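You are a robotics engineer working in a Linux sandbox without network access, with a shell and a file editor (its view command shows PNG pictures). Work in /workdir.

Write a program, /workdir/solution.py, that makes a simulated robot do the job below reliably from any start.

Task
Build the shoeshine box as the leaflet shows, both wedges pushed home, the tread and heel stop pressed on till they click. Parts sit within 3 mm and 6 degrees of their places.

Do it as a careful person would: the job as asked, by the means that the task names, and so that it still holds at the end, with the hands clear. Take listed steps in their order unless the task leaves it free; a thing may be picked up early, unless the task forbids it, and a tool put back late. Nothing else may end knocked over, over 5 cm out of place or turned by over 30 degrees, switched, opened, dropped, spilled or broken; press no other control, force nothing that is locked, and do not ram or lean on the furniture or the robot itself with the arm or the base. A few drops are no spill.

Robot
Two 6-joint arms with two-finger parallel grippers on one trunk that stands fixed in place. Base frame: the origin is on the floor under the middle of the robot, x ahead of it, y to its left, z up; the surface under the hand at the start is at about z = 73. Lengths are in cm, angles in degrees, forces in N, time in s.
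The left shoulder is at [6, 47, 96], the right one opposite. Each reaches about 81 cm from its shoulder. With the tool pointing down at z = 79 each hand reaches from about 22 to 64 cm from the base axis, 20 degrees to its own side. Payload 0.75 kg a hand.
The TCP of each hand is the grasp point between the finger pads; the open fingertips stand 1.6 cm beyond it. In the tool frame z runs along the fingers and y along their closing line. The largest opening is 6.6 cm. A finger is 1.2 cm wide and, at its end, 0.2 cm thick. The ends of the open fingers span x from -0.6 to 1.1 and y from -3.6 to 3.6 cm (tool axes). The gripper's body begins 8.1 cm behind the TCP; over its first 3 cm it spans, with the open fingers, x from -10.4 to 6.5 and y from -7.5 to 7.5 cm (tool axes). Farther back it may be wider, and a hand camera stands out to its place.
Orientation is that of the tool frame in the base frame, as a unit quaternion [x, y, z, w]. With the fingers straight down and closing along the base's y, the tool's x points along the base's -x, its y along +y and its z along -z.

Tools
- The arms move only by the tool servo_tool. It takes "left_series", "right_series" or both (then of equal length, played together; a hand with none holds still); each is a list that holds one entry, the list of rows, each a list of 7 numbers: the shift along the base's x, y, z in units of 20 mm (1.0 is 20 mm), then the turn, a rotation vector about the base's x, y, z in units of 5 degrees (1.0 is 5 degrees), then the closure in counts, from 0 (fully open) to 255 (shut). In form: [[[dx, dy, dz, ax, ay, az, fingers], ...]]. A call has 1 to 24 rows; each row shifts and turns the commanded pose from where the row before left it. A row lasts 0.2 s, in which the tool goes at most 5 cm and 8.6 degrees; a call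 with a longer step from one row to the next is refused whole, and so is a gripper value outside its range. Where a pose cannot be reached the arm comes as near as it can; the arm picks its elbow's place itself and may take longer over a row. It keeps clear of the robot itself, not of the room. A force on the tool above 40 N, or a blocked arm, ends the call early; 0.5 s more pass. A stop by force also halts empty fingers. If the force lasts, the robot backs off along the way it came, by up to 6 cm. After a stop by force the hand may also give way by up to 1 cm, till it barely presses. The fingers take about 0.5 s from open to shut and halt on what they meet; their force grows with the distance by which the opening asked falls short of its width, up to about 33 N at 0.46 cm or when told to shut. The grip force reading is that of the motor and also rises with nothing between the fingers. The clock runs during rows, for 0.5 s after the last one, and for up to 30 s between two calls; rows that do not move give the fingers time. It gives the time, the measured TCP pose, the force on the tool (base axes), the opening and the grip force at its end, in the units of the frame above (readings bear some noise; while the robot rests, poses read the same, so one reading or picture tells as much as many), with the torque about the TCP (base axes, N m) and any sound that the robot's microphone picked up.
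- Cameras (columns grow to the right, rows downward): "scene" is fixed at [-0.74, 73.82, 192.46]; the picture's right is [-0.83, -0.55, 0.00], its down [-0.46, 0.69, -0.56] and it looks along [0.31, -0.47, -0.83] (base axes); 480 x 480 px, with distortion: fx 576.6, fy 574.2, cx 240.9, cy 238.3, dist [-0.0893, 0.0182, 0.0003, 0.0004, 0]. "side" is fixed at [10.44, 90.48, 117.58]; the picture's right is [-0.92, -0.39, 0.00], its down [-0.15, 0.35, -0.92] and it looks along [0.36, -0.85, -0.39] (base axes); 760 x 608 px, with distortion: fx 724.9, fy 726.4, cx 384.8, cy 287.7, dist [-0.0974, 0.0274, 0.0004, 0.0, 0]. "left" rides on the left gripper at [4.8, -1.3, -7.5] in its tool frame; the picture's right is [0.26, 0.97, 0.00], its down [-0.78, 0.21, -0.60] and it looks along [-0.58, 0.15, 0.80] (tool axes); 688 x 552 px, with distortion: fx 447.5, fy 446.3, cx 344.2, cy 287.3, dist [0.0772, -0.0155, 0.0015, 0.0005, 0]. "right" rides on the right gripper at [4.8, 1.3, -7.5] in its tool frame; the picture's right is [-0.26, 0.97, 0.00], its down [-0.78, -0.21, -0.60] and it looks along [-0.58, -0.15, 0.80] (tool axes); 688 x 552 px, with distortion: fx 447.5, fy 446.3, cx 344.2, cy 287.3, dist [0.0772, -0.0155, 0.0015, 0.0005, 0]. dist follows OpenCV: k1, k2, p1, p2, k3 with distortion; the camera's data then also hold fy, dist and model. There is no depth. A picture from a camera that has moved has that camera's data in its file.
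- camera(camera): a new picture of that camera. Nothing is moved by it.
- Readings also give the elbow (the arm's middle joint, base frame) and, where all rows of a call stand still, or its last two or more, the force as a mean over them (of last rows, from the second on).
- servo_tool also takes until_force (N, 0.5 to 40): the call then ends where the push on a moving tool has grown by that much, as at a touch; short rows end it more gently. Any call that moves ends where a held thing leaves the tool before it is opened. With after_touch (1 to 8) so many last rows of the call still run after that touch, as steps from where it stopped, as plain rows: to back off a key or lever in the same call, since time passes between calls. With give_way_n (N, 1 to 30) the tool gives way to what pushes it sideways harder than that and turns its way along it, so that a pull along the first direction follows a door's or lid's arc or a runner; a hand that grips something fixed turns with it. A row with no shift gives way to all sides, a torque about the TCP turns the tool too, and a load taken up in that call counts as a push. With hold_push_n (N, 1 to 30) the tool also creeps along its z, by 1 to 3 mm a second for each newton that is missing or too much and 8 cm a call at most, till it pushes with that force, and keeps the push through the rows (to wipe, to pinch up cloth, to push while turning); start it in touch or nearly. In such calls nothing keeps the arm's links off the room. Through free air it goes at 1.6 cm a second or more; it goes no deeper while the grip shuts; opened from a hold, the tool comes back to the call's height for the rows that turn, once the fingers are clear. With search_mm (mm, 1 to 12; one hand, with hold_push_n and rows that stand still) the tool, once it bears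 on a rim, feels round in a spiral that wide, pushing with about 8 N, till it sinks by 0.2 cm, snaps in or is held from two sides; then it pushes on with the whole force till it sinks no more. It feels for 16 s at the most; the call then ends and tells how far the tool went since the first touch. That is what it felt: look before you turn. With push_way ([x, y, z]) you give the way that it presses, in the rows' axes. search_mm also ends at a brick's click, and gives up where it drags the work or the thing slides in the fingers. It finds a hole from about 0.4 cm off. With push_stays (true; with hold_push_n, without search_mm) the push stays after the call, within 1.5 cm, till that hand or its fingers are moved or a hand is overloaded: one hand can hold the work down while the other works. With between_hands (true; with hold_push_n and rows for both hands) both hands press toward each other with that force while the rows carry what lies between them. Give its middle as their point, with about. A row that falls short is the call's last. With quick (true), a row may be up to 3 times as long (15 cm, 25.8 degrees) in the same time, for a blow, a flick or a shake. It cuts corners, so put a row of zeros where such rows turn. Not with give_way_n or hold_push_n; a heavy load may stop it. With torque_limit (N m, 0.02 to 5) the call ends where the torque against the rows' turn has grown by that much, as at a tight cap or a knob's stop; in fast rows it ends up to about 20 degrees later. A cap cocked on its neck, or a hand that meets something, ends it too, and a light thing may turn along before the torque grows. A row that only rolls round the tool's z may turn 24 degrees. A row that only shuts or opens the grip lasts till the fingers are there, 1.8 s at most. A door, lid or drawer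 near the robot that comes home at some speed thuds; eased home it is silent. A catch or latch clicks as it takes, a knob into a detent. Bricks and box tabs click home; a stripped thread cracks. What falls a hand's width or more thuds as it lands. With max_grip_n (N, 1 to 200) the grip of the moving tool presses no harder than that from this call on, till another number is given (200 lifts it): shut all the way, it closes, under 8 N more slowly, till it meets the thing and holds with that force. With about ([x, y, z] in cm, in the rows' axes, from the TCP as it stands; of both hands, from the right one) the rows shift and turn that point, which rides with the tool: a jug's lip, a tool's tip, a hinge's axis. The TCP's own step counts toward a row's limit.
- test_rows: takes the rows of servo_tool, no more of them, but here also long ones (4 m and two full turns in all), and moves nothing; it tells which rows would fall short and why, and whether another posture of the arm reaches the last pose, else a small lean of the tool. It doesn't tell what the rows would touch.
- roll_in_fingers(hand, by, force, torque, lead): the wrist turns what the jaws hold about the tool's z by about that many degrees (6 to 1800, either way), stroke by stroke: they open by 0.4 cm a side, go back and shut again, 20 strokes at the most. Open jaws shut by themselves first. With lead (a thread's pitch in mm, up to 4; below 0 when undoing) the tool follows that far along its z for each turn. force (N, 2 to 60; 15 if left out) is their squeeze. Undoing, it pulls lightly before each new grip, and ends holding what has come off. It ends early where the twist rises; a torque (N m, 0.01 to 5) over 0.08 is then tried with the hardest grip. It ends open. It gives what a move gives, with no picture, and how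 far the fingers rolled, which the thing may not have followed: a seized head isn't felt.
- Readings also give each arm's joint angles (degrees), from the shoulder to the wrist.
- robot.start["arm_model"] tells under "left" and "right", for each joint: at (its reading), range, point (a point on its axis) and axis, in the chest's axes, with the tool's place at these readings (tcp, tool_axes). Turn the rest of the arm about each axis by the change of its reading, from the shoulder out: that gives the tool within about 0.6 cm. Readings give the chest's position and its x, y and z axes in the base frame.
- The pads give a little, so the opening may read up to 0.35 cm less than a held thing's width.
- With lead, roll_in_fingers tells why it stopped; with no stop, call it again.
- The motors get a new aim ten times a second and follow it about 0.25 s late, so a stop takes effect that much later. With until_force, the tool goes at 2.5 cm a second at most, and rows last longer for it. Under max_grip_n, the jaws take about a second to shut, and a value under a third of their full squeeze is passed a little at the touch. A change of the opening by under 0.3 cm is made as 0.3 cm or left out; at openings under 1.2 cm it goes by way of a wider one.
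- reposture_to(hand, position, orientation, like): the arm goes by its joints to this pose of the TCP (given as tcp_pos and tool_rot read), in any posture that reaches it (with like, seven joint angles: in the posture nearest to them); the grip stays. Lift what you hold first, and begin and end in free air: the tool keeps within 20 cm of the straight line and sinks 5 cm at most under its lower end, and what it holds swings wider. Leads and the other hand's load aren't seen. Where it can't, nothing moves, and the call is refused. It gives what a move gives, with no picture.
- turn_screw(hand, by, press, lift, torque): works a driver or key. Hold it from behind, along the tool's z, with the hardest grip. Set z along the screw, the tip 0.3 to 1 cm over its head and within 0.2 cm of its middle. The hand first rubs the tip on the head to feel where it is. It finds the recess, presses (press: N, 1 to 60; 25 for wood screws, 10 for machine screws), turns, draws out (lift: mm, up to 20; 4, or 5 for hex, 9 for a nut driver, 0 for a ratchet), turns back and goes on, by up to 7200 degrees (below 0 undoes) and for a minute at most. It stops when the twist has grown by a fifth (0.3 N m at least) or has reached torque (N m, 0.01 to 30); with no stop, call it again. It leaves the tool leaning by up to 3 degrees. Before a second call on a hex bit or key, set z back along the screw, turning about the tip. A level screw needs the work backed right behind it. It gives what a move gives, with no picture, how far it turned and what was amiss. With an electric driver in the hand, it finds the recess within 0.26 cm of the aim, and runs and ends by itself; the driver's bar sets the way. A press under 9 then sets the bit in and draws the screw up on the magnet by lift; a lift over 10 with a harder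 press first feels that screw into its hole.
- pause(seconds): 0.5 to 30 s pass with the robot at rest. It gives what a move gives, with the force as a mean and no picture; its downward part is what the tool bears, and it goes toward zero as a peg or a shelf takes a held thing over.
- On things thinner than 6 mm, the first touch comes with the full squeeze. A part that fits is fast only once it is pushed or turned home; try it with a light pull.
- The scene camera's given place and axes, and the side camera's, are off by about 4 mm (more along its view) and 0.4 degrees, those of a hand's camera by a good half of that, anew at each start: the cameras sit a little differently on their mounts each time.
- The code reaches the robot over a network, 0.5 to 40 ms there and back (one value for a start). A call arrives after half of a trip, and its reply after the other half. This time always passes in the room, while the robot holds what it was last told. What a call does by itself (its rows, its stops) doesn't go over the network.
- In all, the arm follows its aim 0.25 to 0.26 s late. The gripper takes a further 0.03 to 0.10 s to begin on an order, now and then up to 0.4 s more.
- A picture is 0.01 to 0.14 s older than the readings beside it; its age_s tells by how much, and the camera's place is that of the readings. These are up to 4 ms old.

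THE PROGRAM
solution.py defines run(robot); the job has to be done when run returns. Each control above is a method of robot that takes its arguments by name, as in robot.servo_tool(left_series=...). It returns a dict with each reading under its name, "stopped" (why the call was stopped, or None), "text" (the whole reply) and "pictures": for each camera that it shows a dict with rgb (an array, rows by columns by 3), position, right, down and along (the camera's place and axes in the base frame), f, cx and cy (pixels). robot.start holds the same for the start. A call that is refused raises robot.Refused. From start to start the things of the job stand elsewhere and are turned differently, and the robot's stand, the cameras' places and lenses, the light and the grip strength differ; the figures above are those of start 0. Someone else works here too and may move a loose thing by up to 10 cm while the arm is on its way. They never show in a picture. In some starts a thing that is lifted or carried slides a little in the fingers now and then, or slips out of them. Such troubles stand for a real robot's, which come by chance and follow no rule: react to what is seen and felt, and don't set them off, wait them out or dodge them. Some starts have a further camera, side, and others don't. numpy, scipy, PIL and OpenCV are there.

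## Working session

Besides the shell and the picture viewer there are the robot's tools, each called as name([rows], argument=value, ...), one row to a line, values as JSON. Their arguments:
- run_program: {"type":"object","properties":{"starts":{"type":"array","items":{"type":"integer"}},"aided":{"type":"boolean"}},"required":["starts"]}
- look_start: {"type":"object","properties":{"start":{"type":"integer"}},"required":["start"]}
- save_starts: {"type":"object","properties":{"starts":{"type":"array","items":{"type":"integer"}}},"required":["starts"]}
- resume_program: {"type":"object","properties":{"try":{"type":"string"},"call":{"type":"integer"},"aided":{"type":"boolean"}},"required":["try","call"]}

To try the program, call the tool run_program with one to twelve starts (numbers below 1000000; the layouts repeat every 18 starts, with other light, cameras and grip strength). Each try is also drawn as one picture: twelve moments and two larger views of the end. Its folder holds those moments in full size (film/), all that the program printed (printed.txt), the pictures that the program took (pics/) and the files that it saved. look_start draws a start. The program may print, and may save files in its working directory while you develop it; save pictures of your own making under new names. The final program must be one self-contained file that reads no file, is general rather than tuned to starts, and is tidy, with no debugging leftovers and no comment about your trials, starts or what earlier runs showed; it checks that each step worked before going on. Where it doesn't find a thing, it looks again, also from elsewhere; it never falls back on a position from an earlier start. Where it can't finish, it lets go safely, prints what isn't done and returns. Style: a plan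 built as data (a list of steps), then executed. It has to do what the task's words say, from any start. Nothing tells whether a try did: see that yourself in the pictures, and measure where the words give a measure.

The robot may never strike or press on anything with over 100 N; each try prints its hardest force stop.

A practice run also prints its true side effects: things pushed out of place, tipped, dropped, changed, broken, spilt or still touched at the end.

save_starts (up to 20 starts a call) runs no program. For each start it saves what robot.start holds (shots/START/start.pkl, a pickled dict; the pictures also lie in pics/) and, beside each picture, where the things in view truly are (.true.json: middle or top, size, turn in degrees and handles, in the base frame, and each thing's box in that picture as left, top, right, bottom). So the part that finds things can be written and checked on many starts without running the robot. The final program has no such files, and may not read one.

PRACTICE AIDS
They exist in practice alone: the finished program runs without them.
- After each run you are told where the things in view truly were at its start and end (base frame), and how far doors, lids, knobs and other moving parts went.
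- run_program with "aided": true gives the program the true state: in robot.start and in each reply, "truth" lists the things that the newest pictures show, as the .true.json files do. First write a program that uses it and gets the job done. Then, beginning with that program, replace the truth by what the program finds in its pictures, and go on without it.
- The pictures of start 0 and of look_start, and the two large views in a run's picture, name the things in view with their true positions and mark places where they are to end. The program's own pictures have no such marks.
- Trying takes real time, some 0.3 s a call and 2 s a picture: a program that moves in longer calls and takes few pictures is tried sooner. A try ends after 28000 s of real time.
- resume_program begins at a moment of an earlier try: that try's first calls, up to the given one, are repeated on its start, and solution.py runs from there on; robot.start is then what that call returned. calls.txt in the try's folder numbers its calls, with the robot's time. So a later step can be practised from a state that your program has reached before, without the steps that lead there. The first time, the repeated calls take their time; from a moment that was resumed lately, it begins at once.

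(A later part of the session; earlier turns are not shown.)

View /tmp/a.png

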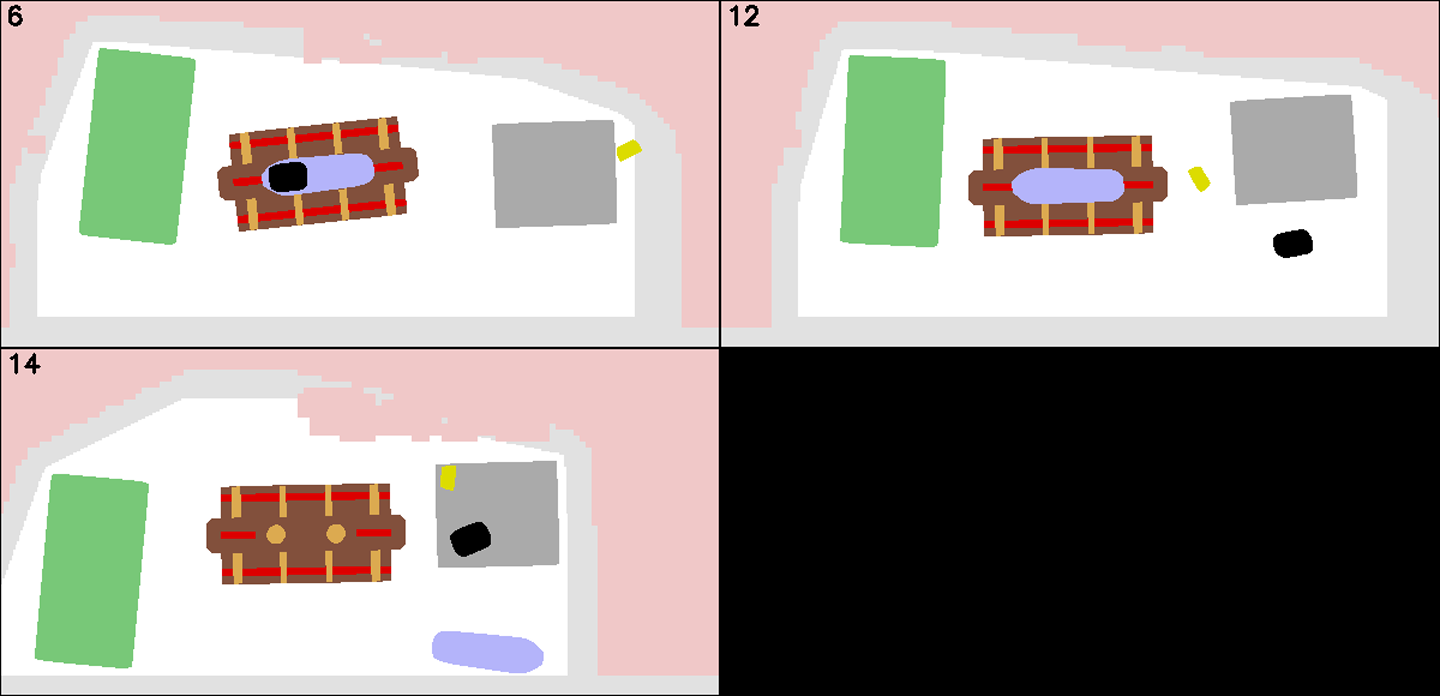

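```bash
cd /workdir; cat > /tmp/t1.py <<'EOF'
import sys; sys.argv=['','[]']
exec(open('/tmp/dry.py').read())
for k,kind in ((14,FOOTREST),(6,HEEL)):
    shop=failed(k); part=shop.loose(kind)[0]
    print(k,'taking',taking_cost(shop,part,shop.scene.but(part)),taking_cost(shop,part,[]))
    small=[]; solid, firm = shop.scene.but(part), table_plan([], shop.scene.surroundings.top)
    across = part.pose[:3, 1] if abs(part.pose[2, 1]) < 0.7 else part.pose[:3, 2]
    ways = [unit(across * (s, s, 0)) for s in (1, -1)] if part.kind.reach > 5 else turn(Z, np.arange(0, 360, 30)) @ X
    print('firm',firm(part.middle),gap_between([part],solid))
    for way in ways:
        line = np.r_[part.middle[:2], part.skin[:, 2].min() + 0.6] - np.arange(part.kind.reach, 0, -0.05)[:, None] * way
        p=line[np.argmax(part.distance(line) < 0.1)]
        row=[]
        for far in (1.5,3,6,9,13):
            moved = [Thing(part.kind, shifted(part.pose, way * far * k / 3)) for k in (1, 2, 3)]
            row.append((round(float(gap_between(moved, solid)),1),round(float(firm(moved[-1].middle)),1),round(float(taking_cost(shop,moved[-1],solid)),0)))
        print(way,p,row,[round(float(best_poke(shop.scene,arm,part,p,way,3)[0]),1) for arm in shop.arms])
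EOF
python /tmp/t1.py
```

```text
14 taking inf inf
firm 4.2000003 10.43969144821167
[ 0.99 -0.12  0.  ] [ 19.38 -26.03  73.6 ] [(9.3, 5.7, inf), (7.9, 7.2, inf), (4.9, 9.9, 2.0), (1.9, 12.3, 2.0), (-0.6, 12.0, inf)] [inf, inf]
[-0.99  0.12  0.  ] [ 23.47 -26.52  73.6 ] [(10.8, 2.7, inf), (11.3, 1.2, inf), (12.3, -2.1, inf), (13.3, -3.6, inf), (14.6, -3.6, inf)] [inf, 0.4]
6 taking inf 0.0021528746720306355
firm 1.2 0.5
[1. 0. 0.] [ 45.63 -49.69  73.67] [(0.5, 1.2, inf), (0.5, 1.2, inf), (0.5, -0.8, inf), (0.6, -3.2, inf), (0.6, -6.8, inf)] [inf, 1.3]
[0.87 0.5  0.  ] [ 45.95 -50.29  73.67] [(-0.2, 1.8, inf), (-0.7, 2.7, inf), (-0.7, 1.6, inf), (-0.7, -0.6, 0.0), (-0.7, -2.9, inf)] [inf, 0.6]
[0.5  0.87 0.  ] [ 46.26 -50.94  73.67] [(-0.7, 2.4, inf), (-0.7, 3.6, inf), (-0.7, 4.4, inf), (-0.7, 3.8, inf), (-0.7, 2.9, inf)] [inf, 0.5]
[0. 1. 0.] [ 46.99 -51.94  73.67] [(-0.7, 2.7, inf), (-0.7, 4.2, inf), (-0.7, 7.2, inf), (-0.7, 8.4, inf), (-0.7, 9.8, inf)] [inf, 0.8]
[-0.5   0.87  0.  ] [ 48.01 -51.46  73.67] [(-0.7, 2.4, inf), (-0.7, 3.6, inf), (-0.7, 6.3, inf), (-0.7, 9.0, inf), (-0.7, 12.3, inf)] [inf, 0.8]
[-0.87  0.5   0.  ] [ 48.63 -50.64  73.67] [(-0.3, 1.8, inf), (-0.7, 2.7, inf), (-0.7, 4.2, inf), (-0.7, 5.7, inf), (-0.7, 7.5, inf)] [inf, 0.8]
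[-1.  0.  0.] [ 47.39 -49.69  73.67] [(0.4, 1.2, inf), (0.4, 1.2, inf), (0.3, 1.2, inf), (0.1, 1.2, inf), (0.2, 1.2, 0.0)] [inf, 0.8]
[-0.87 -0.5   0.  ] [ 47.29 -49.51  73.67] [(0.7, 0.3, 2.0), (0.9, -0.6, 0.0), (1.4, -2.1, 0.0), (1.9, -3.6, 0.0), (2.5, -5.7, inf)] [inf, 0.8]
[-0.5  -0.87  0.  ] [ 47.21 -49.3   73.67] [(0.9, -0.6, 0.0), (1.3, -1.8, 0.0), (2.2, -4.5, 0.0), (3.0, -6.9, inf), (4.1, -10.5, inf)] [inf, 3.1]
[-0. -1.  0.] [ 46.99 -47.94  73.67] [(1.0, -0.6, 0.0), (1.5, -2.1, 0.0), (2.5, -5.1, inf), (3.5, -8.1, inf), (4.8, -12.3, inf)] [inf, inf]
[ 0.5  -0.87  0.  ] [ 45.96 -47.91  73.67] [(0.9, -0.6, 0.0), (1.4, -1.8, 0.0), (2.2, -4.5, inf), (3.1, -7.0, inf), (4.3, -11.0, inf)] [inf, inf]
[ 0.87 -0.5   0.  ] [ 45.08 -48.59  73.67] [(0.7, 0.3, 2.0), (1.0, -0.6, 0.0), (1.5, -2.3, inf), (2.1, -5.0, inf), (2.8, -8.8, inf)] [inf, 4.1]
```

```bash
cd /workdir; cat > /tmp/t1.py <<'EOF'
import sys; sys.argv=['','[]']
exec(open('/tmp/dry.py').read())
shop=failed(14); part=shop.loose(FOOTREST)[0]; arm=shop.arms[1]; way=unit([.99,-.12,0]); scene=shop.scene
POKES = np.array([turn(Z, a) @ turn(Y, 180 - lean) @ turn(Z, roll)
                  for lean in (0, 15, 23, 30, 37, 45) for a in range(0, 360, 20 if lean else 360) for roll in range(0, 360, 20)])
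for h in (.6,.8):
  for back in (1.2,.8,.5):
    point=np.array([19.38,-26.03,73+h])
    corners = carry(frame(POKES), [(x, y, 0) for x in (-0.57, 0.57) for y in (-0.2, 0.2)])
    ahead = corners @ way
    share = np.exp((ahead - ahead.max(1, keepdims=True)) / 0.08)
    touch = (corners * share[..., None]).sum(1) / share.sum(1)[:, None] * (1, 1, 0)
    touch += (ahead.max(1) - touch @ way)[:, None] * way
    poses = frame(POKES, point - POKES @ (PAD[0], 0, TIP) - touch)
    starts=shifted(poses,-back*way); q=arm.solve(np.stack([backed(starts),starts])); ok=np.isfinite(strain(q).max(0))
    g0=scene.room(arm,q[:,ok],0.0,[]).min(0); g1=scene.room(arm,q[:,ok],0.0,scene.things).min(0)
    k=g1.argmax(); print(h,back,ok.sum(),g0.max(),g1.max(),POKES[ok][k][:,2],POKES[ok][k][:,1],q[1,ok][k],scene.room(arm,q[:,ok][:,k],0.0,[]))
EOF
python /tmp/t1.py; python - <<'EOF'
import json
for n in ('scene',):
    for t in json.load(open(f'/workdir/shots/14/pics/000_{n}.true.json')):
        if isinstance(t,dict) and 'foot' in t['name']: print(t)
EOF
```

```text
0.6 1.2 1090 0.42189825308825846 0.0235851068030144 [-0.57 -0.21 -0.8 ] [-0.8  -0.11  0.59] [ 47.49  34.2  118.18  18.23  62.61 -66.05] [0.88 0.1 ]
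0.6 0.8 1091 0.42189825308825846 -0.013869830521554105 [-0.5   0.   -0.87] [ 0.85  0.17 -0.49] [ 42.63  27.87 128.05  26.17  50.17 101.1 ] [1.02 0.2 ]
0.6 0.5 1091 0.4520294940637086 -0.06926894973619535 [-0.5   0.   -0.87] [-0. -1.  0.] [  42.5    27.35  128.76   26.16   50.01 -159.08] [0.8  0.31]
0.8 1.2 1090 0.5907381036736723 0.14000000059604645 [-0.57 -0.21 -0.8 ] [ 0.82 -0.23 -0.52] [ 46.48  33.27 119.35  17.61  62.51 133.36] [1.   0.24]
0.8 0.8 1092 0.6218982530882613 0.1861301688887551 [-0.5   0.   -0.87] [ 0.85  0.17 -0.49] [ 42.63  27.48 128.1   26.05  50.47 101.29] [1.  0.2]
0.8 0.5 1093 0.6218982530882755 0.0 [-0.5   0.   -0.87] [-0.3  -0.94  0.17] [  42.66   27.06  128.59   26.09   50.4  -138.74] [0.8 0. ]
```

```bash
cd /workdir; cat > /tmp/e1.py <<'EOF'
exec(open('/tmp/ed.py').read())
block('40','GRASPS = {','    BRIDGE: grasps','''def laid_over(height, choices):
    """Grasps that are given for a part as it lies on its side, with its origin so high over the table."""
    return [replace(grasp, pose=frame(turn(X, -90)) @ at(z=-height) @ grasp.pose) for grasp in choices]


def by_strips(width, middle, along, gap):
    """Grasps for a board that lies flat, across the strip between a notch and its end."""
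    return grasps(X, width, [(x, -along, 0, 0) for x in (-middle, middle)], 0.1, LEANS[1:-1], gap, 6)


GRASPS = {
    END: grasps(X, 3.0, [(0, 0, 15.6, 0)]) + grasps(Y, 1.2, [(0, 0, 14.4, 0), (0, 0, 11.5, 0.5)])
    + laid_over(0.6, by_strips(1.3, 7.35, 5.4, 0.2) + grasps(X, 3.0, [(0, -15.2, 0, 0)], 0.1, cost=12)),
    SIDE: grasps(Y, 0.9, spaced((0, -1.5, 1.5, -6.5, 6.5), 5.4, 0.4))
    + grasps(Y, 0.9, spaced((0, -6.5, 6.5), 6.15, 0.4), gap=0.45, cost=2) + laid_over(0.45, by_strips(1.84, 13.08, 1.8, 0.35)),
    DIVIDER: grasps(Y, 0.9, spaced((0, -2, 2, -3.5, 3.5), 5.4, 0.3)) + laid_over(0.45, by_strips(1.3, 7.35, 1.8, 0.2)),
''')
sub('40',"""+ nipping(Y, 1.4, (0, 0, 0.7), 0.45, 1),""","""+ nipping(Y, 1.4, (0, 0, 0.7), 0.45, 1)
    + laid_over(0.7, grasps(Y, 1.4, [(0, -0.7, 0, 0)], 0.3, LEANS[6:-6], cost=5)),""")
sub('40','''def best_poke(scene, arm, part, point, way, far, obstacle=None):
    """The cost and the pose with which shut fingertips best touch a part at a point, to push it far along a way."""''',
'''def best_poke(scene, arm, part, point, way, shift, obstacle=None):
    """The cost and the pose with which shut fingertips best come along a way to touch a part at a point, and shift it."""''')
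sub('40',"shifted(poses, far * way)","shifted(poses, shift)")
sub('65',"-Z, 0.3, obstacle)","-Z, -0.3 * Z, obstacle)")
sub('55',"PUT_DOWN = {HEEL: [(90, 0), (112, 2), (180, 0)], PILLAR: [(0, 0), (90, 5)], TREAD: [(0, 3)]}",
"""PUT_DOWN = {HEEL: [(90, 0), (112, 2), (180, 0)], PILLAR: [(0, 0), (90, 5)], TREAD: [(0, 3)],
            END: [(0, 4), (90, 8)], SIDE: [(0, 0), (90, 8)], DIVIDER: [(0, 0), (90, 8)]}""")
block('55','''        line = np.r_[part.middle''','def lying_on','''        touches = [(first_touch(part, np.r_[part.middle[:2], part.skin[:, 2].min() + 0.6], way), way, 0)]
        if part.kind.reach > 5 and np.ptp(part.skin[:, 2]) < 2:
            touches.append((first_touch(part, part.middle, -Z), -Z, 5))
        for arm, (point, coming, dislike) in itertools.product(shop.arms, touches):
            if cost + dislike < best[0]:
                poke, pose = best_poke(shop.scene, arm, part, point, coming, way * far)
                best = min(best, (cost + dislike + poke, arm, pose, coming, way * far, hit), key=lambda option: option[0])
    return best[1:]


def rake(shop, part, arm, pose, coming, shift):
    note(" rake", part.kind.name, arm.side, coming, shift)
    rig, start, riders = shop.rig, shifted(pose, -1.2 * coming), lying_on(shop, part)
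    pressed = shifted(pose, 0.3 * coming * Z)
    rig.grip(arm, 0)
    shop.travel(arm, backed(start))
    rig.settle(arm, start, within=(0.2, 0.2, 0.12), step=0.7)
    rig.follow(arm, np.vstack([rig.line(arm, pressed, 0.3), rig.line(arm, shifted(pressed, shift), 0.3, pressed)]), dwell=2)
    note("  raked", twist_to(shifted(pressed, shift), arm.tool), rig.reply[arm.side + "_wrist_force"])
    rig.slide(arm, shifted(arm.tool, -0.9 * coming), 0.4)
    rig.slide(arm, backed(arm.tool), 0.8)
    for thing in [part, *riders]:
        thing.pose = shifted(thing.pose, shift)
    shop.inspect(part, 5)


''')
sub('55','''def best_rake(shop, part):
    """The best straight push that brings a part into the open: arm, pose, shift, and the small parts in its way."""''',
'''def first_touch(part, point, way):
    line = point - np.arange(part.kind.reach, 0, -0.05)[:, None] * way
    return line[np.argmax(part.distance(line) < 0.05)]


def best_rake(shop, part):
    """The best way to slide a part into the open, by a push from behind or with the fingertips on top of it.

    Returns the arm, its pose at the touch, the way it comes, the shift, and the small parts that are in the way.
    """''')
sub('25','''            if len(ways) and len(heights):''','''            if len(ways) and len(heights) and max(belief for belief, _ in tries) < sure:''')
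EOF
python /tmp/e1.py; grep -n "raked\|def rake" src/55*; bash /tmp/dryall.sh "[6,13]" "[14]"
```

```text
165:def rake(shop, part, arm, pose, coming, shift):
173:    note("  raked", twist_to(shifted(pressed, shift), arm.tool), rig.reply[arm.side + "_wrist_force"])
6 t39 site [43.  2.] 96, 8, drag l 0/13, ||, L:end  5, L:end  0, L:side 1, L:side 0, L:divi 3, L:divi 1, L:brid 4, (inf|7), R:wedg 3, L:wedg 4, (inf|14), R:wedg 10, R:wedg 4, R:pill 2, R:pill 0, R:foot 3, R:trea 6, (inf|12), R:heel 7, R:heel 5
13 t42 site [46.4  3. ] 91, 21, (inf|4), R:pill 1, (inf|11), L:trea 1, (inf|9), L:brid 2, drag l 1/13, ||, (inf|8), L:end  0, L:end  4, L:end  0, L:side 3, L:side 0, L:divi 3, L:divi 1, L:brid 6, (inf|8), R:wedg 4, L:wedg 4, R:wedg 4, R:pill 3, R:pill 1, R:foot 4, L:trea 4, (inf|14), R:heel 6, R:heel 5
Traceback (most recent call last):
  File "/tmp/dry.py", line 45, in <module>
    lay_floor(shop); OUT.append('||')
    ~~~~~~~~~^^^^^^
  File "/tmp/_all.py", line 2373, in lay_floor
    loosen(shop, bridge)
    ~~~~~~^^^^^^^^^^^^^^
  File "/tmp/_all.py", line 2115, in loosen
    rake(shop, part, *push[:-1])
    ~~~~^^^^^^^^^^^^^^^^^^^^^^^^
  File "/tmp/_all.py", line 2080, in rake
    rig.follow(arm, np.vstack([rig.line(arm, pressed, 0.3), rig.line(arm, shifted(pressed, shift), 0.3, pressed)]), dwell=2)
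                               ^^^^^^^^
AttributeError: 'types.SimpleNamespace' object has no attribute 'line'. Did you mean: 'slide'?
```

```bash
cd /workdir; python - <<'EOF'
s=open('/tmp/dry.py').read()
s=s.replace("other=lambda a:","line=lambda arm,g,*a:arm.solve(g[None]),reply={'left_wrist_force':0,'right_wrist_force':0},other=lambda a:")
s=s.replace("arm.q=path[-1]; arm.held.pose=arm.tool@arm.grasp","arm.q=path[-1]\n        if arm.held: arm.held.pose=arm.tool@arm.grasp")
s=s.replace("OUT.append('RAKE '+w[1][:4])","OUT.append('RAKE '+w[1][:4]+' top'*bool(w[3][2]))")
s=s.replace("        if t.kind is HEEL and","        if t.kind is TREAD and t.pose[2,2]<0: t.pose=at(*t.middle[:2],t.skin[:,2].min()-73,heading(t.pose))@TREAD.resting(turn(X,20))\n        if t.kind is HEEL and")
open('/tmp/dry.py','w').write(s)
EOF
bash /tmp/dryall.sh "[12,0,1,2]" "[14,3,4,5,7,8]"
```

```text
12 t99 site [41. -3.] 91, 15, (inf|5), R:brid 1, drag r 0/13, ||, L:end  6, L:end  1, L:side 3, L:side 0, L:divi 7, L:divi 1, R:brid 4, (inf|7), R:wedg 3, L:wedg 4, R:wedg 4, R:pill 1, R:pill 0, (inf|8), R:foot 5, R:foot 2, (inf|inf), RAKE trea, R:trea 15, (inf|8), R:heel 3, R:heel 5
0 t68 site [41.  2.] 91, 9, RAKE brid, (inf|16), L:wedg 7, (inf|3), R:pill 1, (inf|3), R:pill 0, (inf|17), R:trea 12, drag l 0/13, ||, L:end  4, L:end  0, L:side 1, L:side 1, L:divi 2, L:divi 1, L:brid 3, L:wedg 6, R:wedg 5, R:pill 1, R:pill 1, (inf|inf), RAKE foot, R:foot 3, R:trea 5, (inf|16), R:heel 8, R:heel 5
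1 t33 site [41.  2.] 91, 9, (inf|11), L:wedg 7, (inf|5), L:brid 2, drag l 0/13, ||, L:end  3, L:end  0, L:side 1, L:side 0, L:divi 2, L:divi 1, L:brid 2, L:wedg 4, R:wedg 4, R:pill 2, R:pill 2, R:foot 7, R:trea 10, (inf|6), R:heel 1, R:heel 5
2 t48 site [41. -1.] 96, 14, (inf|43), R:wedg 3, (inf|13), R:heel 8, (inf|3), R:brid 1, site [41. -1.] 91, 8, drag r 1/13, ||, L:end  4, L:end  0, L:side 2, L:side 0, L:divi 3, L:divi 1, R:brid 2, (inf|15), R:wedg 9, L:wedg 7, R:wedg 3, R:pill 1, R:pill 0, (inf|16), R:trea 12, R:foot 4, R:trea 4, R:heel 5
14 t67 site [41.  5.] 86, 15, RAKE brid, site [43.  0.] 96, 21, (inf|12), L:wedg 7, (inf|5), R:trea 0, drag l 10/7, site [41.  4.] 91, 7, drag l 0/13, ||, L:end  3, L:end  0, L:side 2, (inf|10), L:side 9, L:side 0, L:divi 1, L:divi 1, L:brid 1, L:wedg 4, R:wedg 5, R:pill 2, R:pill 0, (inf|inf), RAKE foot top, R:foot 3, R:trea 5, R:heel 5
3 t31 site [46.4 -1. ] 91, 36, (inf|6), R:trea 1, (inf|7), L:brid 3, drag r 1/13, ||, L:end  12, L:end  1, L:side 10, L:side 1, L:divi 8, L:divi 2, L:brid 2, (inf|11), R:wedg 5, L:wedg 5, R:wedg 3, R:pill 2, R:pill 0, R:foot 3, R:trea 5, R:heel 12
4 t47 site [41.  3.] 91, 7, RAKE brid, site [41.  5.] 91, 8, (inf|7), L:wedg 3, (inf|7), R:trea 1, drag l 0/13, ||, L:end  2, L:end  0, L:side 1, L:side 2, L:divi 1, L:divi 1, L:brid 1, L:wedg 4, R:wedg 4, R:pill 2, R:pill 0, (inf|inf), RAKE foot, R:foot 3, R:trea 6, (inf|8), R:heel 3, R:heel 5
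5 t37 site [44.  2.] 91, 8, (inf|inf), RAKE trea, (inf|19), R:trea 14, drag l 0/13, ||, L:end  5, L:end  0, L:side 2, L:side 0, L:divi 2, L:divi 1, (inf|inf), RAKE brid top, L:brid 4, (inf|7), R:wedg 3, L:wedg 4, R:wedg 3, R:pill 2, R:pill 1, R:foot 3, R:trea 6, (inf|16), R:heel 8, R:heel 5
7 t35 site [41.  2.] 91, 7, (inf|5), R:heel 0, (inf|8), R:trea 3, drag r 0/13, ||, L:end  4, L:end  0, L:side 1, L:side 1, L:divi 2, L:divi 1, L:brid 4, (inf|7), R:wedg 3, L:wedg 4, R:wedg 3, R:pill 1, R:pill 0, (inf|inf), RAKE foot, R:foot 6, R:trea 5, R:heel 5
8 t43 site [41.3 -3. ] 96, 27, (inf|3), R:brid 1, drag l 11/13, ||, L:end  6, L:end  0, L:side 2, L:side 0, (inf|18), L:divi 5, R:divi 11, L:divi 1, R:brid 2, (inf|49), R:wedg 9, (inf|7), R:wedg 4, L:wedg 4, R:wedg 3, R:pill 1, R:pill 0, (inf|5), R:trea 1, R:foot 3, R:trea 4, R:heel 6
```

```bash
cd /workdir; bash dev/cut.sh 020_start18 385 440 | cut -c1-220 | head -40
```

```text
 386 fit 1 | side board 1 111 0.86 [-0.01 0.03 -0.02 -0. 0.04 0.04]
 390 at grasp [-0.02 0.02 0.03 0.15 0.14 0.08]
 391 closed 0.82 0.9 [0. 0.02 0.04 0.15 0.14 0.08]
 403 fit 3 | end board 3 487 0.76 [0.07 0.06 -0.08 -0.05 0.03 -0.12] | side board 1 383 0.22 [-0.1 -0.26 -0.06 -0.01 1.36 0.06]
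 403 fit 3 | end board 1 132 0.74 [-0.05 -0.06 -0.02 -0.1 -0.04 0.11] | end board 1 196 0.74 [0.02 0.02 -0. 0.05 -0.11 -0.08] | side board 1 381 0.23 [-0. -0. 0.01 -0.01 
 403 seen 8.81 [-0.15 -0.1 0.05 -0.15 -0.26 -0.05]
 420 fit 9 | end board 3 1311 0.77 [-0.01 0.01 0.01 0.02 0.04 -0.02] | side board 1 1188 0.24 [0. 0.03 -0.03 0.24 -0.01 0.04]
 420 fit 9 | end board 1 321 0.73 [-0.02 -0.02 0. -0.06 -0.03 -0.02] | end board 1 517 0.67 [0.01 0.01 0.01 0.03 -0.01 0.01] | side board 1 1185 0.24 [0. 0.01 0. 0.04 -0.
 420 seen 3.91 [-0.01 -0.03 0.09 -0.01 -0.01 -0.09]
 422 mouth 3.74 [-0.03 0.04 0.06 -0.03 -0.01 -0.06]
 423 pecked 2.83 [0. 0.02 -0.06 0. 0.03 0.06] [2.7, -1.0, -2.6]
 424 pushed 2.04 [-0.04 -0.03 -0.03 -0.04 -0.02 0.03] [7.2, -4.7, -1.2]
 425 pushed 1.34 [-0.02 -0.01 -0.08 -0.02 -0.01 0.08] [9.7, -7.2, -0.6]
 426 pushed 1.27 [-0.14 -0.04 -0.15 -0.14 -0.08 0.15] [-10.2, 6.7, 3.8]
 427 pushed 1.27 [-0.15 -0.05 -0.15 -0.15 -0.09 0.15] [-2.9, 2.3, 3.7]
 433 fit 3 | end board 3 437 0.65 [-0.13 0.02 0.04 0.01 0.05 0.17] | side board 1 401 0.22 [-0.06 0.11 -0.04 0.8 0.49 -0.14]
 433 fit 3 | end board 1 66 0.47 [0.01 0. 0. 0.09 0.04 0.08] | end board 1 167 0.73 [-0.01 -0.01 -0.01 -0.08 -0.06 0.14] | side board 1 401 0.23 [-0. 0. 0.01 0.03 0.04 0.
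 433 seen 3.81 [-0.01 -0.1 0.14 -0. 0.05 -0.14]
 436 mouth 3.87 [0.04 0.04 0.04 0.04 0.02 -0.04]
 437 pecked 2.82 [-0.03 -0. -0.05 -0.03 -0.04 0.05] [2.3, -1.8, -3.9]
 438 pushed 2.16 [-0.01 -0.02 -0.06 -0.01 -0.03 0.06] [-9.7, 5.7, -1.9]
 439 pushed 1.53 [-0.04 -0.04 -0.07 -0.04 -0.08 0.07] [-10.1, 7.1, -2.0]
 440 pushed 1.22 [-0.18 -0.06 -0.13 -0.17 -0.12 0.13] [-0.7, 2.4, 1.8]
```

```bash
cd /workdir; cat > /tmp/t2.py <<'EOF'
exec(open('/workdir/dev/lab.py').read())
run='020_start18'; shop=ck(run,400); cal=shop.rig.calibration
V=list(views(run,cal,392,403).values()); V0=views(run,cal,386,386)[386]
L=logof(run); last=[r for n,k,r in L[:404] if 'left_tcp_pos' in r][-1]
arm=shop.arms[0]; 
r391=L[391][2]
for a in shop.arms: a.read(r391)
part=min(shop.loose(SIDE),key=lambda t:np.linalg.norm(t.middle-arm.tool[:3,3])); print(part.middle,arm.tool[:3,3])
arm.held=part; arm.grasp=inverse(arm.tool)@part.pose
for a in shop.arms: a.read(last)
held=shop.in_hand(arm,.22,2.6); measure_box(shop,V,shop.built(END),[held],.22)
t0=time.process_time(); print(shop.has_slid(arm,V,held.support),time.process_time()-t0)
measure_box(shop,V,shop.built(END),[shop.in_hand(arm,.1,1.2)],.22)
EOF
python /tmp/t2.py
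```

```text
[33.39 36.35 77.29] [33.37 36.11 80.01]
   0   fit 3 | end board 3 486 0.74 [ 0.1   0.07 -0.1  -0.01 -0.02 -0.19] | side board 1 382 0.23 [-0.06 -0.21 -0.11  0.06  1.08  0.15]
   0   fit 3 | end board 1 134 0.79 [-0.04 -0.06 -0.03  0.05 -0.18  0.17] | end board 1 193 0.69 [ 0.01  0.01 -0.01 -0.02 -0.06 -0.08] | side board 1 381 0.23 [-0.    0.   -0.    0.04  0.1   0.03]
   0   SLID 0.23 0.85 [ 0.14 -0.   -1.35 -0.04 -1.49  0.08]
True 0.521454334
   0   fit 3 | end board 3 526 0.81 [-0.03 -0.02 -0.03 -0.01  0.02  0.06] | side board 1 362 0.84 [-0.02 -0.01 -0.   -0.07  0.01 -0.11]
   0   fit 3 | end board 1 128 0.83 [-0.01 -0.02 -0.01  0.01 -0.06  0.01] | end board 1 188 0.72 [ 0.02 -0.   -0.03 -0.03 -0.06 -0.04] | side board 1 361 0.83 [ 0.   -0.    0.01 -0.05 -0.05  0.01]
```

```bash
cd /workdir; bash dev/b.sh "PATIENCE=3"; df -h /workdir | tail -1; du -sh runs
```

```text
/dev/vda        252G  5.2G   76G   7% /
3.5G	runs
```

run_program(starts=[27,28,29,30,31,32,33,34,35], aided=true)

```text
start 27: the program ran to its end; ended at 2627 s after 1230 calls; force stops 0; side effects: none; picture: runs/021_start27/film.png
truly, at the start (base frame, cm): box floor middle [48.0, 9.0, 73.8], turned -103.0 degrees; red side board middle [30.5, 39.6, 77.3], turned -86.0 degrees; red side board middle [35.9, 40.0, 77.3], turned -86.0 degrees; divider middle [41.3, 40.3, 77.3], turned -86.0 degrees; divider middle [46.7, 40.7, 77.3], turned -86.0 degrees; end board middle [52.1, 41.0, 83.2], turned -86.0 degrees; end board middle [57.4, 41.4, 83.2], turned -86.0 degrees; bridge board middle [25.3, 6.0, 73.7], turned -88.0 degrees; red wedge middle [34.6, -26.1, 73.8], turned -106.0 degrees; pillar middle [35.4, -13.4, 75.8], turned 41.0 degrees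; red wedge middle [34.8, -35.0, 73.8], turned 60.0 degrees; pillar middle [57.4, -10.0, 75.8], turned 42.0 degrees; footrest middle [27.5, -29.0, 73.6], turned -90.0 degrees; brass heel stop middle [54.7, -23.3, 75.1], turned 149.0 degrees; rubber tread middle [34.4, -5.1, 73.8], turned -1.0 degrees; board stand middle [44.0, 40.5, 74.6], turned -86.0 degrees
truly, at the end (base frame, cm): box floor middle [41.7, 3.9, 73.8], turned -87.0 degrees; red side board middle [35.5, 3.5, 78.2], turned 93.0 degrees; red side board middle [47.9, 4.3, 78.2], turned 93.0 degrees; divider middle [41.9, 0.1, 78.2], turned 3.0 degrees; divider middle [41.4, 7.7, 78.2], turned -177.0 degrees; end board middle [41.0, 15.4, 83.0], turned 3.0 degrees; end board middle [42.4, -7.5, 83.0], turned -177.0 degrees; bridge board middle [41.7, 3.9, 88.9], turned 93.0 degrees; red wedge middle [41.1, 15.5, 90.4], turned 94.0 degrees; pillar middle [41.4, 9.0, 91.3], turned 3.0 degrees; red wedge middle [42.4, -7.6, 90.4], turned -87.0 degrees; pillar middle [42.0, -1.0, 91.3], turned 3.0 degrees; footrest middle [41.7, 4.0, 93.6], turned 93.0 degrees; brass heel stop middle [42.1, -3.6, 94.5], turned -87.0 degrees; rubber tread middle [41.4, 9.0, 94.2], turned 93.0 degrees; timer knob middle [29.5, 63.0, 73.9], turned -40.0 degrees

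start 28: the program ran to its end; ended at 2991 s after 1397 calls; force stops 0; side effects: none; picture: runs/021_start28/film.png
truly, at the start (base frame, cm): box floor middle [49.5, 2.0, 73.8], turned -90.0 degrees; red side board middle [36.1, 33.0, 77.3], turned -105.0 degrees; red side board middle [41.3, 31.6, 77.3], turned -105.0 degrees; divider middle [46.5, 30.2, 77.3], turned -105.0 degrees; divider middle [51.7, 28.8, 77.3], turned -105.0 degrees; end board middle [56.9, 27.5, 83.2], turned -105.0 degrees; end board middle [62.2, 26.1, 83.2], turned -105.0 degrees; bridge board middle [30.5, -2.2, 73.7], turned -85.0 degrees; red wedge middle [39.2, -18.7, 73.8], turned 96.0 degrees; pillar middle [61.8, -11.6, 75.8], turned 95.0 degrees; red wedge middle [54.7, -17.4, 73.8], turned 165.0 degrees; pillar middle [58.1, -32.6, 76.1], turned -85.0 degrees; footrest middle [29.8, -30.5, 73.6], turned -95.0 degrees; brass heel stop middle [40.2, -23.0, 74.1], turned -72.0 degrees; rubber tread middle [30.6, -18.7, 74.8], turned 136.0 degrees; board stand middle [49.1, 29.5, 74.6], turned -105.0 degrees
truly, at the end (base frame, cm): box floor middle [44.4, 2.7, 73.8], turned -85.0 degrees; red side board middle [38.3, 2.1, 78.2], turned -85.0 degrees; red side board middle [50.6, 3.3, 78.2], turned -85.0 degrees; divider middle [44.1, 6.4, 78.2], turned 5.0 degrees; divider middle [44.8, -1.1, 78.2], turned 5.0 degrees; end board middle [43.4, 14.1, 83.0], turned 5.0 degrees; end board middle [45.5, -8.7, 83.0], turned -175.0 degrees; bridge board middle [44.4, 2.7, 88.9], turned -85.0 degrees; red wedge middle [43.4, 14.4, 90.4], turned 95.0 degrees; pillar middle [44.9, -2.3, 91.3], turned 71.0 degrees; red wedge middle [45.6, -8.9, 90.4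], turned -85.0 degrees; pillar middle [43.9, 7.7, 91.3], turned 1.0 degrees; footrest middle [44.4, 2.7, 93.6], turned 95.0 degrees; brass heel stop middle [45.1, -4.8, 94.5], turned 95.0 degrees; rubber tread middle [43.9, 7.7, 94.2], turned 95.0 degrees; timer knob middle [34.5, 58.0, 73.9], turned -40.0 degrees

start 29: the program ran to its end; ended at 2655 s after 1181 calls; force stops 0; side effects: none; picture: runs/021_start29/film.png
truly, at the start (base frame, cm): box floor middle [54.5, 4.1, 73.8], turned 7.0 degrees; red side board middle [34.6, 28.8, 77.3], turned -77.0 degrees; red side board middle [39.8, 30.0, 77.3], turned -77.0 degrees; divider middle [45.1, 31.2, 77.3], turned -77.0 degrees; divider middle [50.4, 32.4, 77.3], turned -77.0 degrees; end board middle [55.6, 33.6, 83.2], turned -77.0 degrees; end board middle [60.9, 34.8, 83.2], turned -77.0 degrees; bridge board middle [25.9, -3.6, 73.7], turned -84.0 degrees; red wedge middle [58.9, -15.1, 73.8], turned 50.0 degrees; pillar middle [41.2, -15.5, 75.8], turned -104.0 degrees; red wedge middle [35.2, -28.8, 73.8], turned -84.0 degrees; pillar middle [34.5, -9.3, 75.8], turned -83.0 degrees; footrest middle [26.1, -37.8, 73.6], turned -91.0 degrees; brass heel stop middle [24.3, -23.0, 73.7], turned 177.0 degrees; rubber tread middle [33.9, -18.7, 73.8], turned 15.0 degrees; fittings board middle [46.5, -36.0, 74.2], turned -90.0 degrees
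truly, at the end (base frame, cm): box floor middle [42.5, -0.6, 73.8], turned 84.0 degrees; red side board middle [36.4, 0.1, 78.2], turned 84.0 degrees; red side board middle [48.7, -1.3, 78.2], turned 84.0 degrees; divider middle [42.1, -4.4, 78.2], turned -6.0 degrees; divider middle [43.0, 3.2, 78.2], turned -6.0 degrees; end board middle [41.2, -11.9, 83.0], turned 174.0 degrees; end board middle [43.8, 10.9, 82.9], turned 174.0 degrees; bridge board middle [42.5, -0.5, 88.9], turned -96.0 degrees; red wedge middle [43.8, 11.1, 90.4], turned 82.0 degrees; pillar middle [42.0, -5.4, 91.3], turned 27.0 degrees; red wedge middle [41.3, -12.0, 90.4], turned -97.0 degrees; pillar middle [43.1, 4.5, 91.3], turned -17.0 degrees; footrest middle [42.5, -0.4, 93.6], turned 84.0 degrees; brass heel stop middle [41.7, -7.9, 94.5], turned -96.0 degrees; rubber tread middle [43.0, 4.6, 94.2], turned 84.0 degrees; timer knob middle [29.5, 53.0, 73.9], turned -40.0 degrees

start 30: the program ran to its end; ended at 2988 s after 1441 calls; force stops 0; side effects: none; picture: runs/021_start30/film.png
truly, at the start (base frame, cm): box floor middle [51.0, -3.9, 73.8], turned 85.0 degrees; red side board middle [33.1, 27.1, 77.3], turned -92.0 degrees; red side board middle [38.5, 26.9, 77.3], turned -92.0 degrees; divider middle [43.9, 26.7, 77.3], turned -92.0 degrees; divider middle [49.3, 26.5, 77.3], turned -92.0 degrees; end board middle [54.7, 26.3, 83.2], turned -92.0 degrees; end board middle [60.1, 26.0, 83.2], turned -92.0 degrees; bridge board middle [30.9, -5.8, 73.7], turned -82.0 degrees; red wedge middle [39.5, -23.8, 73.8], turned -113.0 degrees; pillar middle [48.0, -25.9, 75.8], turned 114.0 degrees; red wedge middle [50.8, -56.1, 73.8], turned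 123.0 degrees; pillar middle [33.2, -26.7, 75.8], turned -10.0 degrees; footrest middle [28.8, -42.8, 73.6], turned 65.0 degrees; brass heel stop middle [42.5, -24.5, 73.7], turned -67.0 degrees; rubber tread middle [38.4, -37.3, 74.7], turned 103.0 degrees; board stand middle [46.6, 26.6, 74.6], turned -92.0 degrees
truly, at the end (base frame, cm): box floor middle [41.6, -1.2, 73.8], turned 88.0 degrees; red side board middle [35.5, -0.9, 78.2], turned 88.0 degrees; red side board middle [47.9, -1.4, 78.2], turned 88.0 degrees; divider middle [41.5, -5.0, 78.2], turned -2.0 degrees; divider middle [41.9, 2.6, 78.2], turned 178.0 degrees; end board middle [41.2, -12.6, 83.0], turned 178.0 degrees; end board middle [42.1, 10.3, 83.0], turned 178.0 degrees; bridge board middle [41.6, -1.2, 88.9], turned -92.0 degrees; red wedge middle [42.1, 10.5, 90.4], turned 88.0 degrees; pillar middle [41.5, -6.1, 91.3], turned 62.0 degrees; red wedge middle [41.2, -12.8, 90.4], turned -92.0 degrees; pillar middle [41.9, 3.9, 91.3], turned -113.0 degrees; footrest middle [41.7, -1.1, 93.6], turned 88.0 degrees; brass heel stop middle [41.4, -8.7, 94.5], turned -92.0 degrees; rubber tread middle [41.9, 3.9, 94.2], turned -93.0 degrees; timer knob middle [29.5, 48.0, 73.9], turned -40.0 degrees

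start 31: the program ran to its end; ended at 2741 s after 1304 calls; force stops 0; side effects: none; picture: runs/021_start31/film.png
truly, at the start (base frame, cm): box floor middle [60.9, 12.7, 73.8], turned 87.0 degrees; red side board middle [35.9, 41.9, 77.3], turned -95.0 degrees; red side board middle [41.2, 41.4, 77.3], turned -95.0 degrees; divider middle [46.6, 40.9, 77.3], turned -95.0 degrees; divider middle [52.0, 40.4, 77.3], turned -95.0 degrees; end board middle [57.4, 39.9, 83.2], turned -95.0 degrees; end board middle [62.7, 39.4, 83.2], turned -95.0 degrees; bridge board middle [42.8, 4.9, 73.7], turned -82.0 degrees; red wedge middle [35.4, -15.1, 73.8], turned -172.0 degrees; pillar middle [55.7, -39.3, 75.8], turned 11.0 degrees; red wedge middle [49.4, -40.9, 73.8], turned 105.0 degrees; pillar middle [51.8, -6.9, 75.8], turned 115.0 degrees; footrest middle [39.8, -28.7, 73.6], turned 115.0 degrees; brass heel stop middle [41.3, -21.0, 74.1], turned 18.0 degrees; rubber tread middle [40.6, 6.3, 74.7], turned 136.0 degrees; board stand middle [49.3, 40.7, 74.6], turned -95.0 degrees
truly, at the end (base frame, cm): box floor middle [47.2, 3.6, 73.8], turned 95.0 degrees; red side board middle [41.1, 3.0, 78.2], turned 95.0 degrees; red side board middle [53.5, 4.1, 78.2], turned -85.0 degrees; divider middle [46.9, 7.3, 78.2], turned 5.0 degrees; divider middle [47.7, -0.3, 78.2], turned 5.0 degrees; end board middle [48.3, -7.9, 83.0], turned -175.0 degrees; end board middle [46.3, 15.0, 83.0], turned -175.0 degrees; bridge board middle [47.4, 3.6, 88.9], turned 95.0 degrees; red wedge middle [46.3, 15.1, 90.4], turned 95.0 degrees; pillar middle [47.8, -1.4, 91.3], turned 100.0 degrees; red wedge middle [48.4, -8.0, 90.4], turned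 -85.0 degrees; pillar middle [46.9, 8.6, 91.3], turned 73.0 degrees; footrest middle [47.4, 3.6, 93.6], turned 96.0 degrees; brass heel stop middle [48.1, -3.9, 94.5], turned -85.0 degrees; rubber tread middle [46.9, 8.6, 94.2], turned 96.0 degrees; timer knob middle [39.5, 63.0, 73.9], turned -40.0 degrees

start 32: the program ran to its end; ended at 2245 s after 968 calls; force stops 2, the hardest at 40 N; side effects: none; picture: runs/021_start32/film.png
truly, at the start (base frame, cm): box floor middle [47.6, 15.0, 73.8], turned 180.0 degrees; red side board middle [20.8, 40.6, 77.3], turned -95.0 degrees; red side board middle [26.2, 40.1, 77.3], turned -95.0 degrees; divider middle [31.6, 39.6, 77.3], turned -95.0 degrees; divider middle [37.0, 39.1, 77.3], turned -95.0 degrees; end board middle [42.4, 38.6, 83.2], turned -95.0 degrees; end board middle [47.7, 38.1, 83.2], turned -95.0 degrees; bridge board middle [23.6, 3.5, 73.7], turned -93.0 degrees; red wedge middle [44.9, -0.8, 73.8], turned -95.0 degrees; pillar middle [32.0, -13.7, 75.8], turned -154.0 degrees; red wedge middle [29.6, -36.6, 73.8], turned -151.0 degrees; pillar middle [29.5, -23.3, 75.8], turned -95.0 degrees; footrest middle [20.6, -26.5, 73.6], turned -97.0 degrees; brass heel stop middle [49.6, -19.9, 75.1], turned 85.0 degrees; rubber tread middle [35.8, -5.5, 73.8], turned -92.0 degrees; board stand middle [34.3, 39.4, 74.6], turned -95.0 degrees
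truly, at the end (base frame, cm): box floor middle [39.9, 5.0, 73.8], turned -90.0 degrees; red side board middle [20.8, 40.6, 77.3], turned -95.0 degrees; red side board middle [46.0, 5.0, 78.2], turned 90.0 degrees; divider middle [31.6, 39.6, 77.3], turned -95.0 degrees; divider middle [37.0, 39.1, 77.3], turned -95.0 degrees; end board middle [39.8, -6.5, 82.9], turned 0.0 degrees; end board middle [39.9, 16.5, 82.9], turned 0.0 degrees; bridge board middle [26.8, 3.2, 73.7], turned -92.0 degrees; red wedge middle [30.0, 25.9, 73.8], turned 90.0 degrees; pillar middle [32.0, -13.7, 75.8], turned -154.0 degrees; red wedge middle [29.6, -36.6, 73.8], turned -151.0 degrees; pillar middle [29.5, -23.3, 75.8], turned -95.0 degrees; footrest middle [20.6, -26.5, 73.6], turned -97.0 degrees; brass heel stop middle [49.6, -19.9, 75.1], turned 87.0 degrees; rubber tread middle [39.6, -23.6, 75.4], turned 111.0 degrees; blue shoe nozzle middle [46.7, 60.4, 78.9], turned -90.0 degrees

start 33: the program ran to its end; ended at 2637 s after 1214 calls; force stops 0; side effects: none; picture: runs/021_start33/film.png
truly, at the start (base frame, cm): box floor middle [49.5, 7.0, 73.8], turned -90.0 degrees; red side board middle [38.1, 37.1, 77.3], turned -82.0 degrees; red side board middle [43.4, 37.8, 77.3], turned -82.0 degrees; divider middle [48.8, 38.6, 77.3], turned -82.0 degrees; divider middle [54.1, 39.3, 77.3], turned -82.0 degrees; end board middle [59.5, 40.0, 83.2], turned -82.0 degrees; end board middle [64.8, 40.8, 83.2], turned -82.0 degrees; bridge board middle [24.7, -1.0, 73.7], turned -90.0 degrees; red wedge middle [36.1, -5.1, 73.8], turned -88.0 degrees; pillar middle [49.5, -11.8, 75.8], turned -154.0 degrees; red wedge middle [33.5, -38.1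, 73.8], turned 26.0 degrees; pillar middle [58.4, -34.0, 75.8], turned 9.0 degrees; footrest middle [25.1, -28.8, 73.6], turned -95.0 degrees; brass heel stop middle [46.7, -31.7, 75.1], turned 8.0 degrees; rubber tread middle [43.9, 1.4, 75.5], turned 75.0 degrees; board stand middle [51.5, 38.9, 74.6], turned -82.0 degrees
truly, at the end (base frame, cm): box floor middle [41.3, 4.5, 73.8], turned -81.0 degrees; red side board middle [35.2, 3.5, 78.2], turned 99.0 degrees; red side board middle [47.5, 5.5, 78.2], turned 99.0 degrees; divider middle [41.9, 0.7, 78.2], turned -171.0 degrees; divider middle [40.8, 8.2, 78.2], turned 9.0 degrees; end board middle [39.6, 15.8, 83.0], turned 9.0 degrees; end board middle [43.2, -6.8, 83.0], turned -171.0 degrees; bridge board middle [41.4, 4.5, 88.9], turned -81.0 degrees; red wedge middle [39.6, 16.0, 90.4], turned 100.0 degrees; pillar middle [40.7, 9.4, 91.3], turned -176.0 degrees; red wedge middle [43.3, -7.0, 90.4], turned -80.0 degrees; pillar middle [42.2, -0.5, 91.3], turned 56.0 degrees; footrest middle [41.5, 4.4, 93.6], turned 98.0 degrees; brass heel stop middle [42.6, -3.1, 94.5], turned -82.0 degrees; rubber tread middle [40.7, 9.4, 94.2], turned 99.0 degrees; timer knob middle [29.5, 63.0, 73.9], turned -40.0 degrees

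start 34: the program ran to its end; ended at 2659 s after 1233 calls; force stops 0; side effects: none; picture: runs/021_start34/film.png
truly, at the start (base frame, cm): box floor middle [42.7, -7.0, 73.8], turned -86.0 degrees; red side board middle [33.3, 30.4, 77.3], turned -101.0 degrees; red side board middle [38.6, 29.4, 77.3], turned -101.0 degrees; divider middle [43.9, 28.4, 77.3], turned -101.0 degrees; divider middle [49.2, 27.3, 77.3], turned -101.0 degrees; end board middle [54.5, 26.3, 83.2], turned -101.0 degrees; end board middle [59.8, 25.3, 83.2], turned -101.0 degrees; bridge board middle [28.6, -7.9, 73.7], turned -93.0 degrees; red wedge middle [22.7, -18.5, 73.8], turned 96.0 degrees; pillar middle [57.7, -4.9, 75.8], turned -9.0 degrees; red wedge middle [31.9, -45.0, 73.8], turned 84.0 degrees; pillar middle [53.5, -40.3, 76.1], turned -88.0 degrees; footrest middle [26.3, -36.4, 73.6], turned -94.0 degrees; brass heel stop middle [48.9, -14.7, 75.4], turned 39.0 degrees; rubber tread middle [31.8, -41.3, 74.2], turned -25.0 degrees; board stand middle [46.5, 27.9, 74.6], turned -101.0 degrees
truly, at the end (base frame, cm): box floor middle [42.6, 0.1, 73.8], turned -91.0 degrees; red side board middle [36.4, 0.2, 78.2], turned 89.0 degrees; red side board middle [48.8, 0.1, 78.2], turned 89.0 degrees; divider middle [42.6, 3.9, 78.2], turned -1.0 degrees; divider middle [42.5, -3.7, 78.2], turned -1.0 degrees; end board middle [42.7, 11.6, 83.0], turned 179.0 degrees; end board middle [42.4, -11.4, 83.0], turned 179.0 degrees; bridge board middle [42.6, 0.1, 88.9], turned -91.0 degrees; red wedge middle [42.6, 11.8, 90.4], turned 91.0 degrees; pillar middle [42.5, -4.8, 91.3], turned -91.0 degrees; red wedge middle [42.4, -11.4, 90.4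], turned -91.0 degrees; pillar middle [42.6, 5.2, 91.3], turned 30.0 degrees; footrest middle [42.6, 0.2, 93.6], turned 89.0 degrees; brass heel stop middle [42.5, -7.4, 94.5], turned -90.0 degrees; rubber tread middle [42.7, 5.2, 94.2], turned -91.0 degrees; timer knob middle [29.5, 53.0, 73.9], turned -40.0 degrees

start 35: the program ran to its end; ended at 2845 s after 1283 calls; force stops 0; side effects: none; picture: runs/021_start35/film.png
truly, at the start (base frame, cm): box floor middle [45.2, 8.3, 73.8], turned 102.0 degrees; red side board middle [24.9, 36.9, 77.3], turned -94.0 degrees; red side board middle [30.3, 36.5, 77.3], turned -94.0 degrees; divider middle [35.7, 36.2, 77.3], turned -94.0 degrees; divider middle [41.1, 35.8, 77.3], turned -94.0 degrees; end board middle [46.5, 35.4, 83.2], turned -94.0 degrees; end board middle [51.8, 35.1, 83.2], turned -94.0 degrees; bridge board middle [26.1, -1.1, 73.7], turned -88.0 degrees; red wedge middle [44.5, -10.3, 73.8], turned -175.0 degrees; pillar middle [48.0, -15.3, 75.8], turned -39.0 degrees; red wedge middle [33.3, -12.0, 73.8], turned 76.0 degrees; pillar middle [53.9, -12.1, 75.8], turned -167.0 degrees; footrest middle [27.0, -31.5, 73.6], turned -90.0 degrees; brass heel stop middle [32.9, -17.8, 73.7], turned 74.0 degrees; rubber tread middle [25.9, -23.7, 74.6], turned 63.0 degrees; fittings board middle [46.5, -31.0, 74.2], turned -90.0 degrees
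truly, at the end (base frame, cm): box floor middle [42.0, 1.7, 73.8], turned 95.0 degrees; red side board middle [35.9, 1.2, 78.2], turned 94.0 degrees; red side board middle [48.2, 2.2, 78.2], turned 94.0 degrees; divider middle [41.8, 5.4, 78.2], turned -176.0 degrees; divider middle [42.3, -2.1, 78.2], turned 4.0 degrees; end board middle [41.1, 13.2, 83.0], turned 5.0 degrees; end board middle [42.9, -9.7, 83.0], turned -176.0 degrees; bridge board middle [42.1, 1.7, 88.9], turned -85.0 degrees; red wedge middle [41.2, 13.3, 90.4], turned 95.0 degrees; pillar middle [41.7, 6.8, 91.3], turned -93.0 degrees; red wedge middle [42.9, -9.8, 90.4], turned -86.0 degrees; pillar middle [42.5, -3.2, 91.3], turned -161.0 degrees; footrest middle [42.1, 1.8, 93.6], turned 95.0 degrees; brass heel stop middle [42.8, -5.7, 94.5], turned -86.0 degrees; rubber tread middle [41.7, 6.8, 94.2], turned -85.0 degrees; timer knob middle [29.5, 58.0, 73.9], turned -40.0 degrees
```

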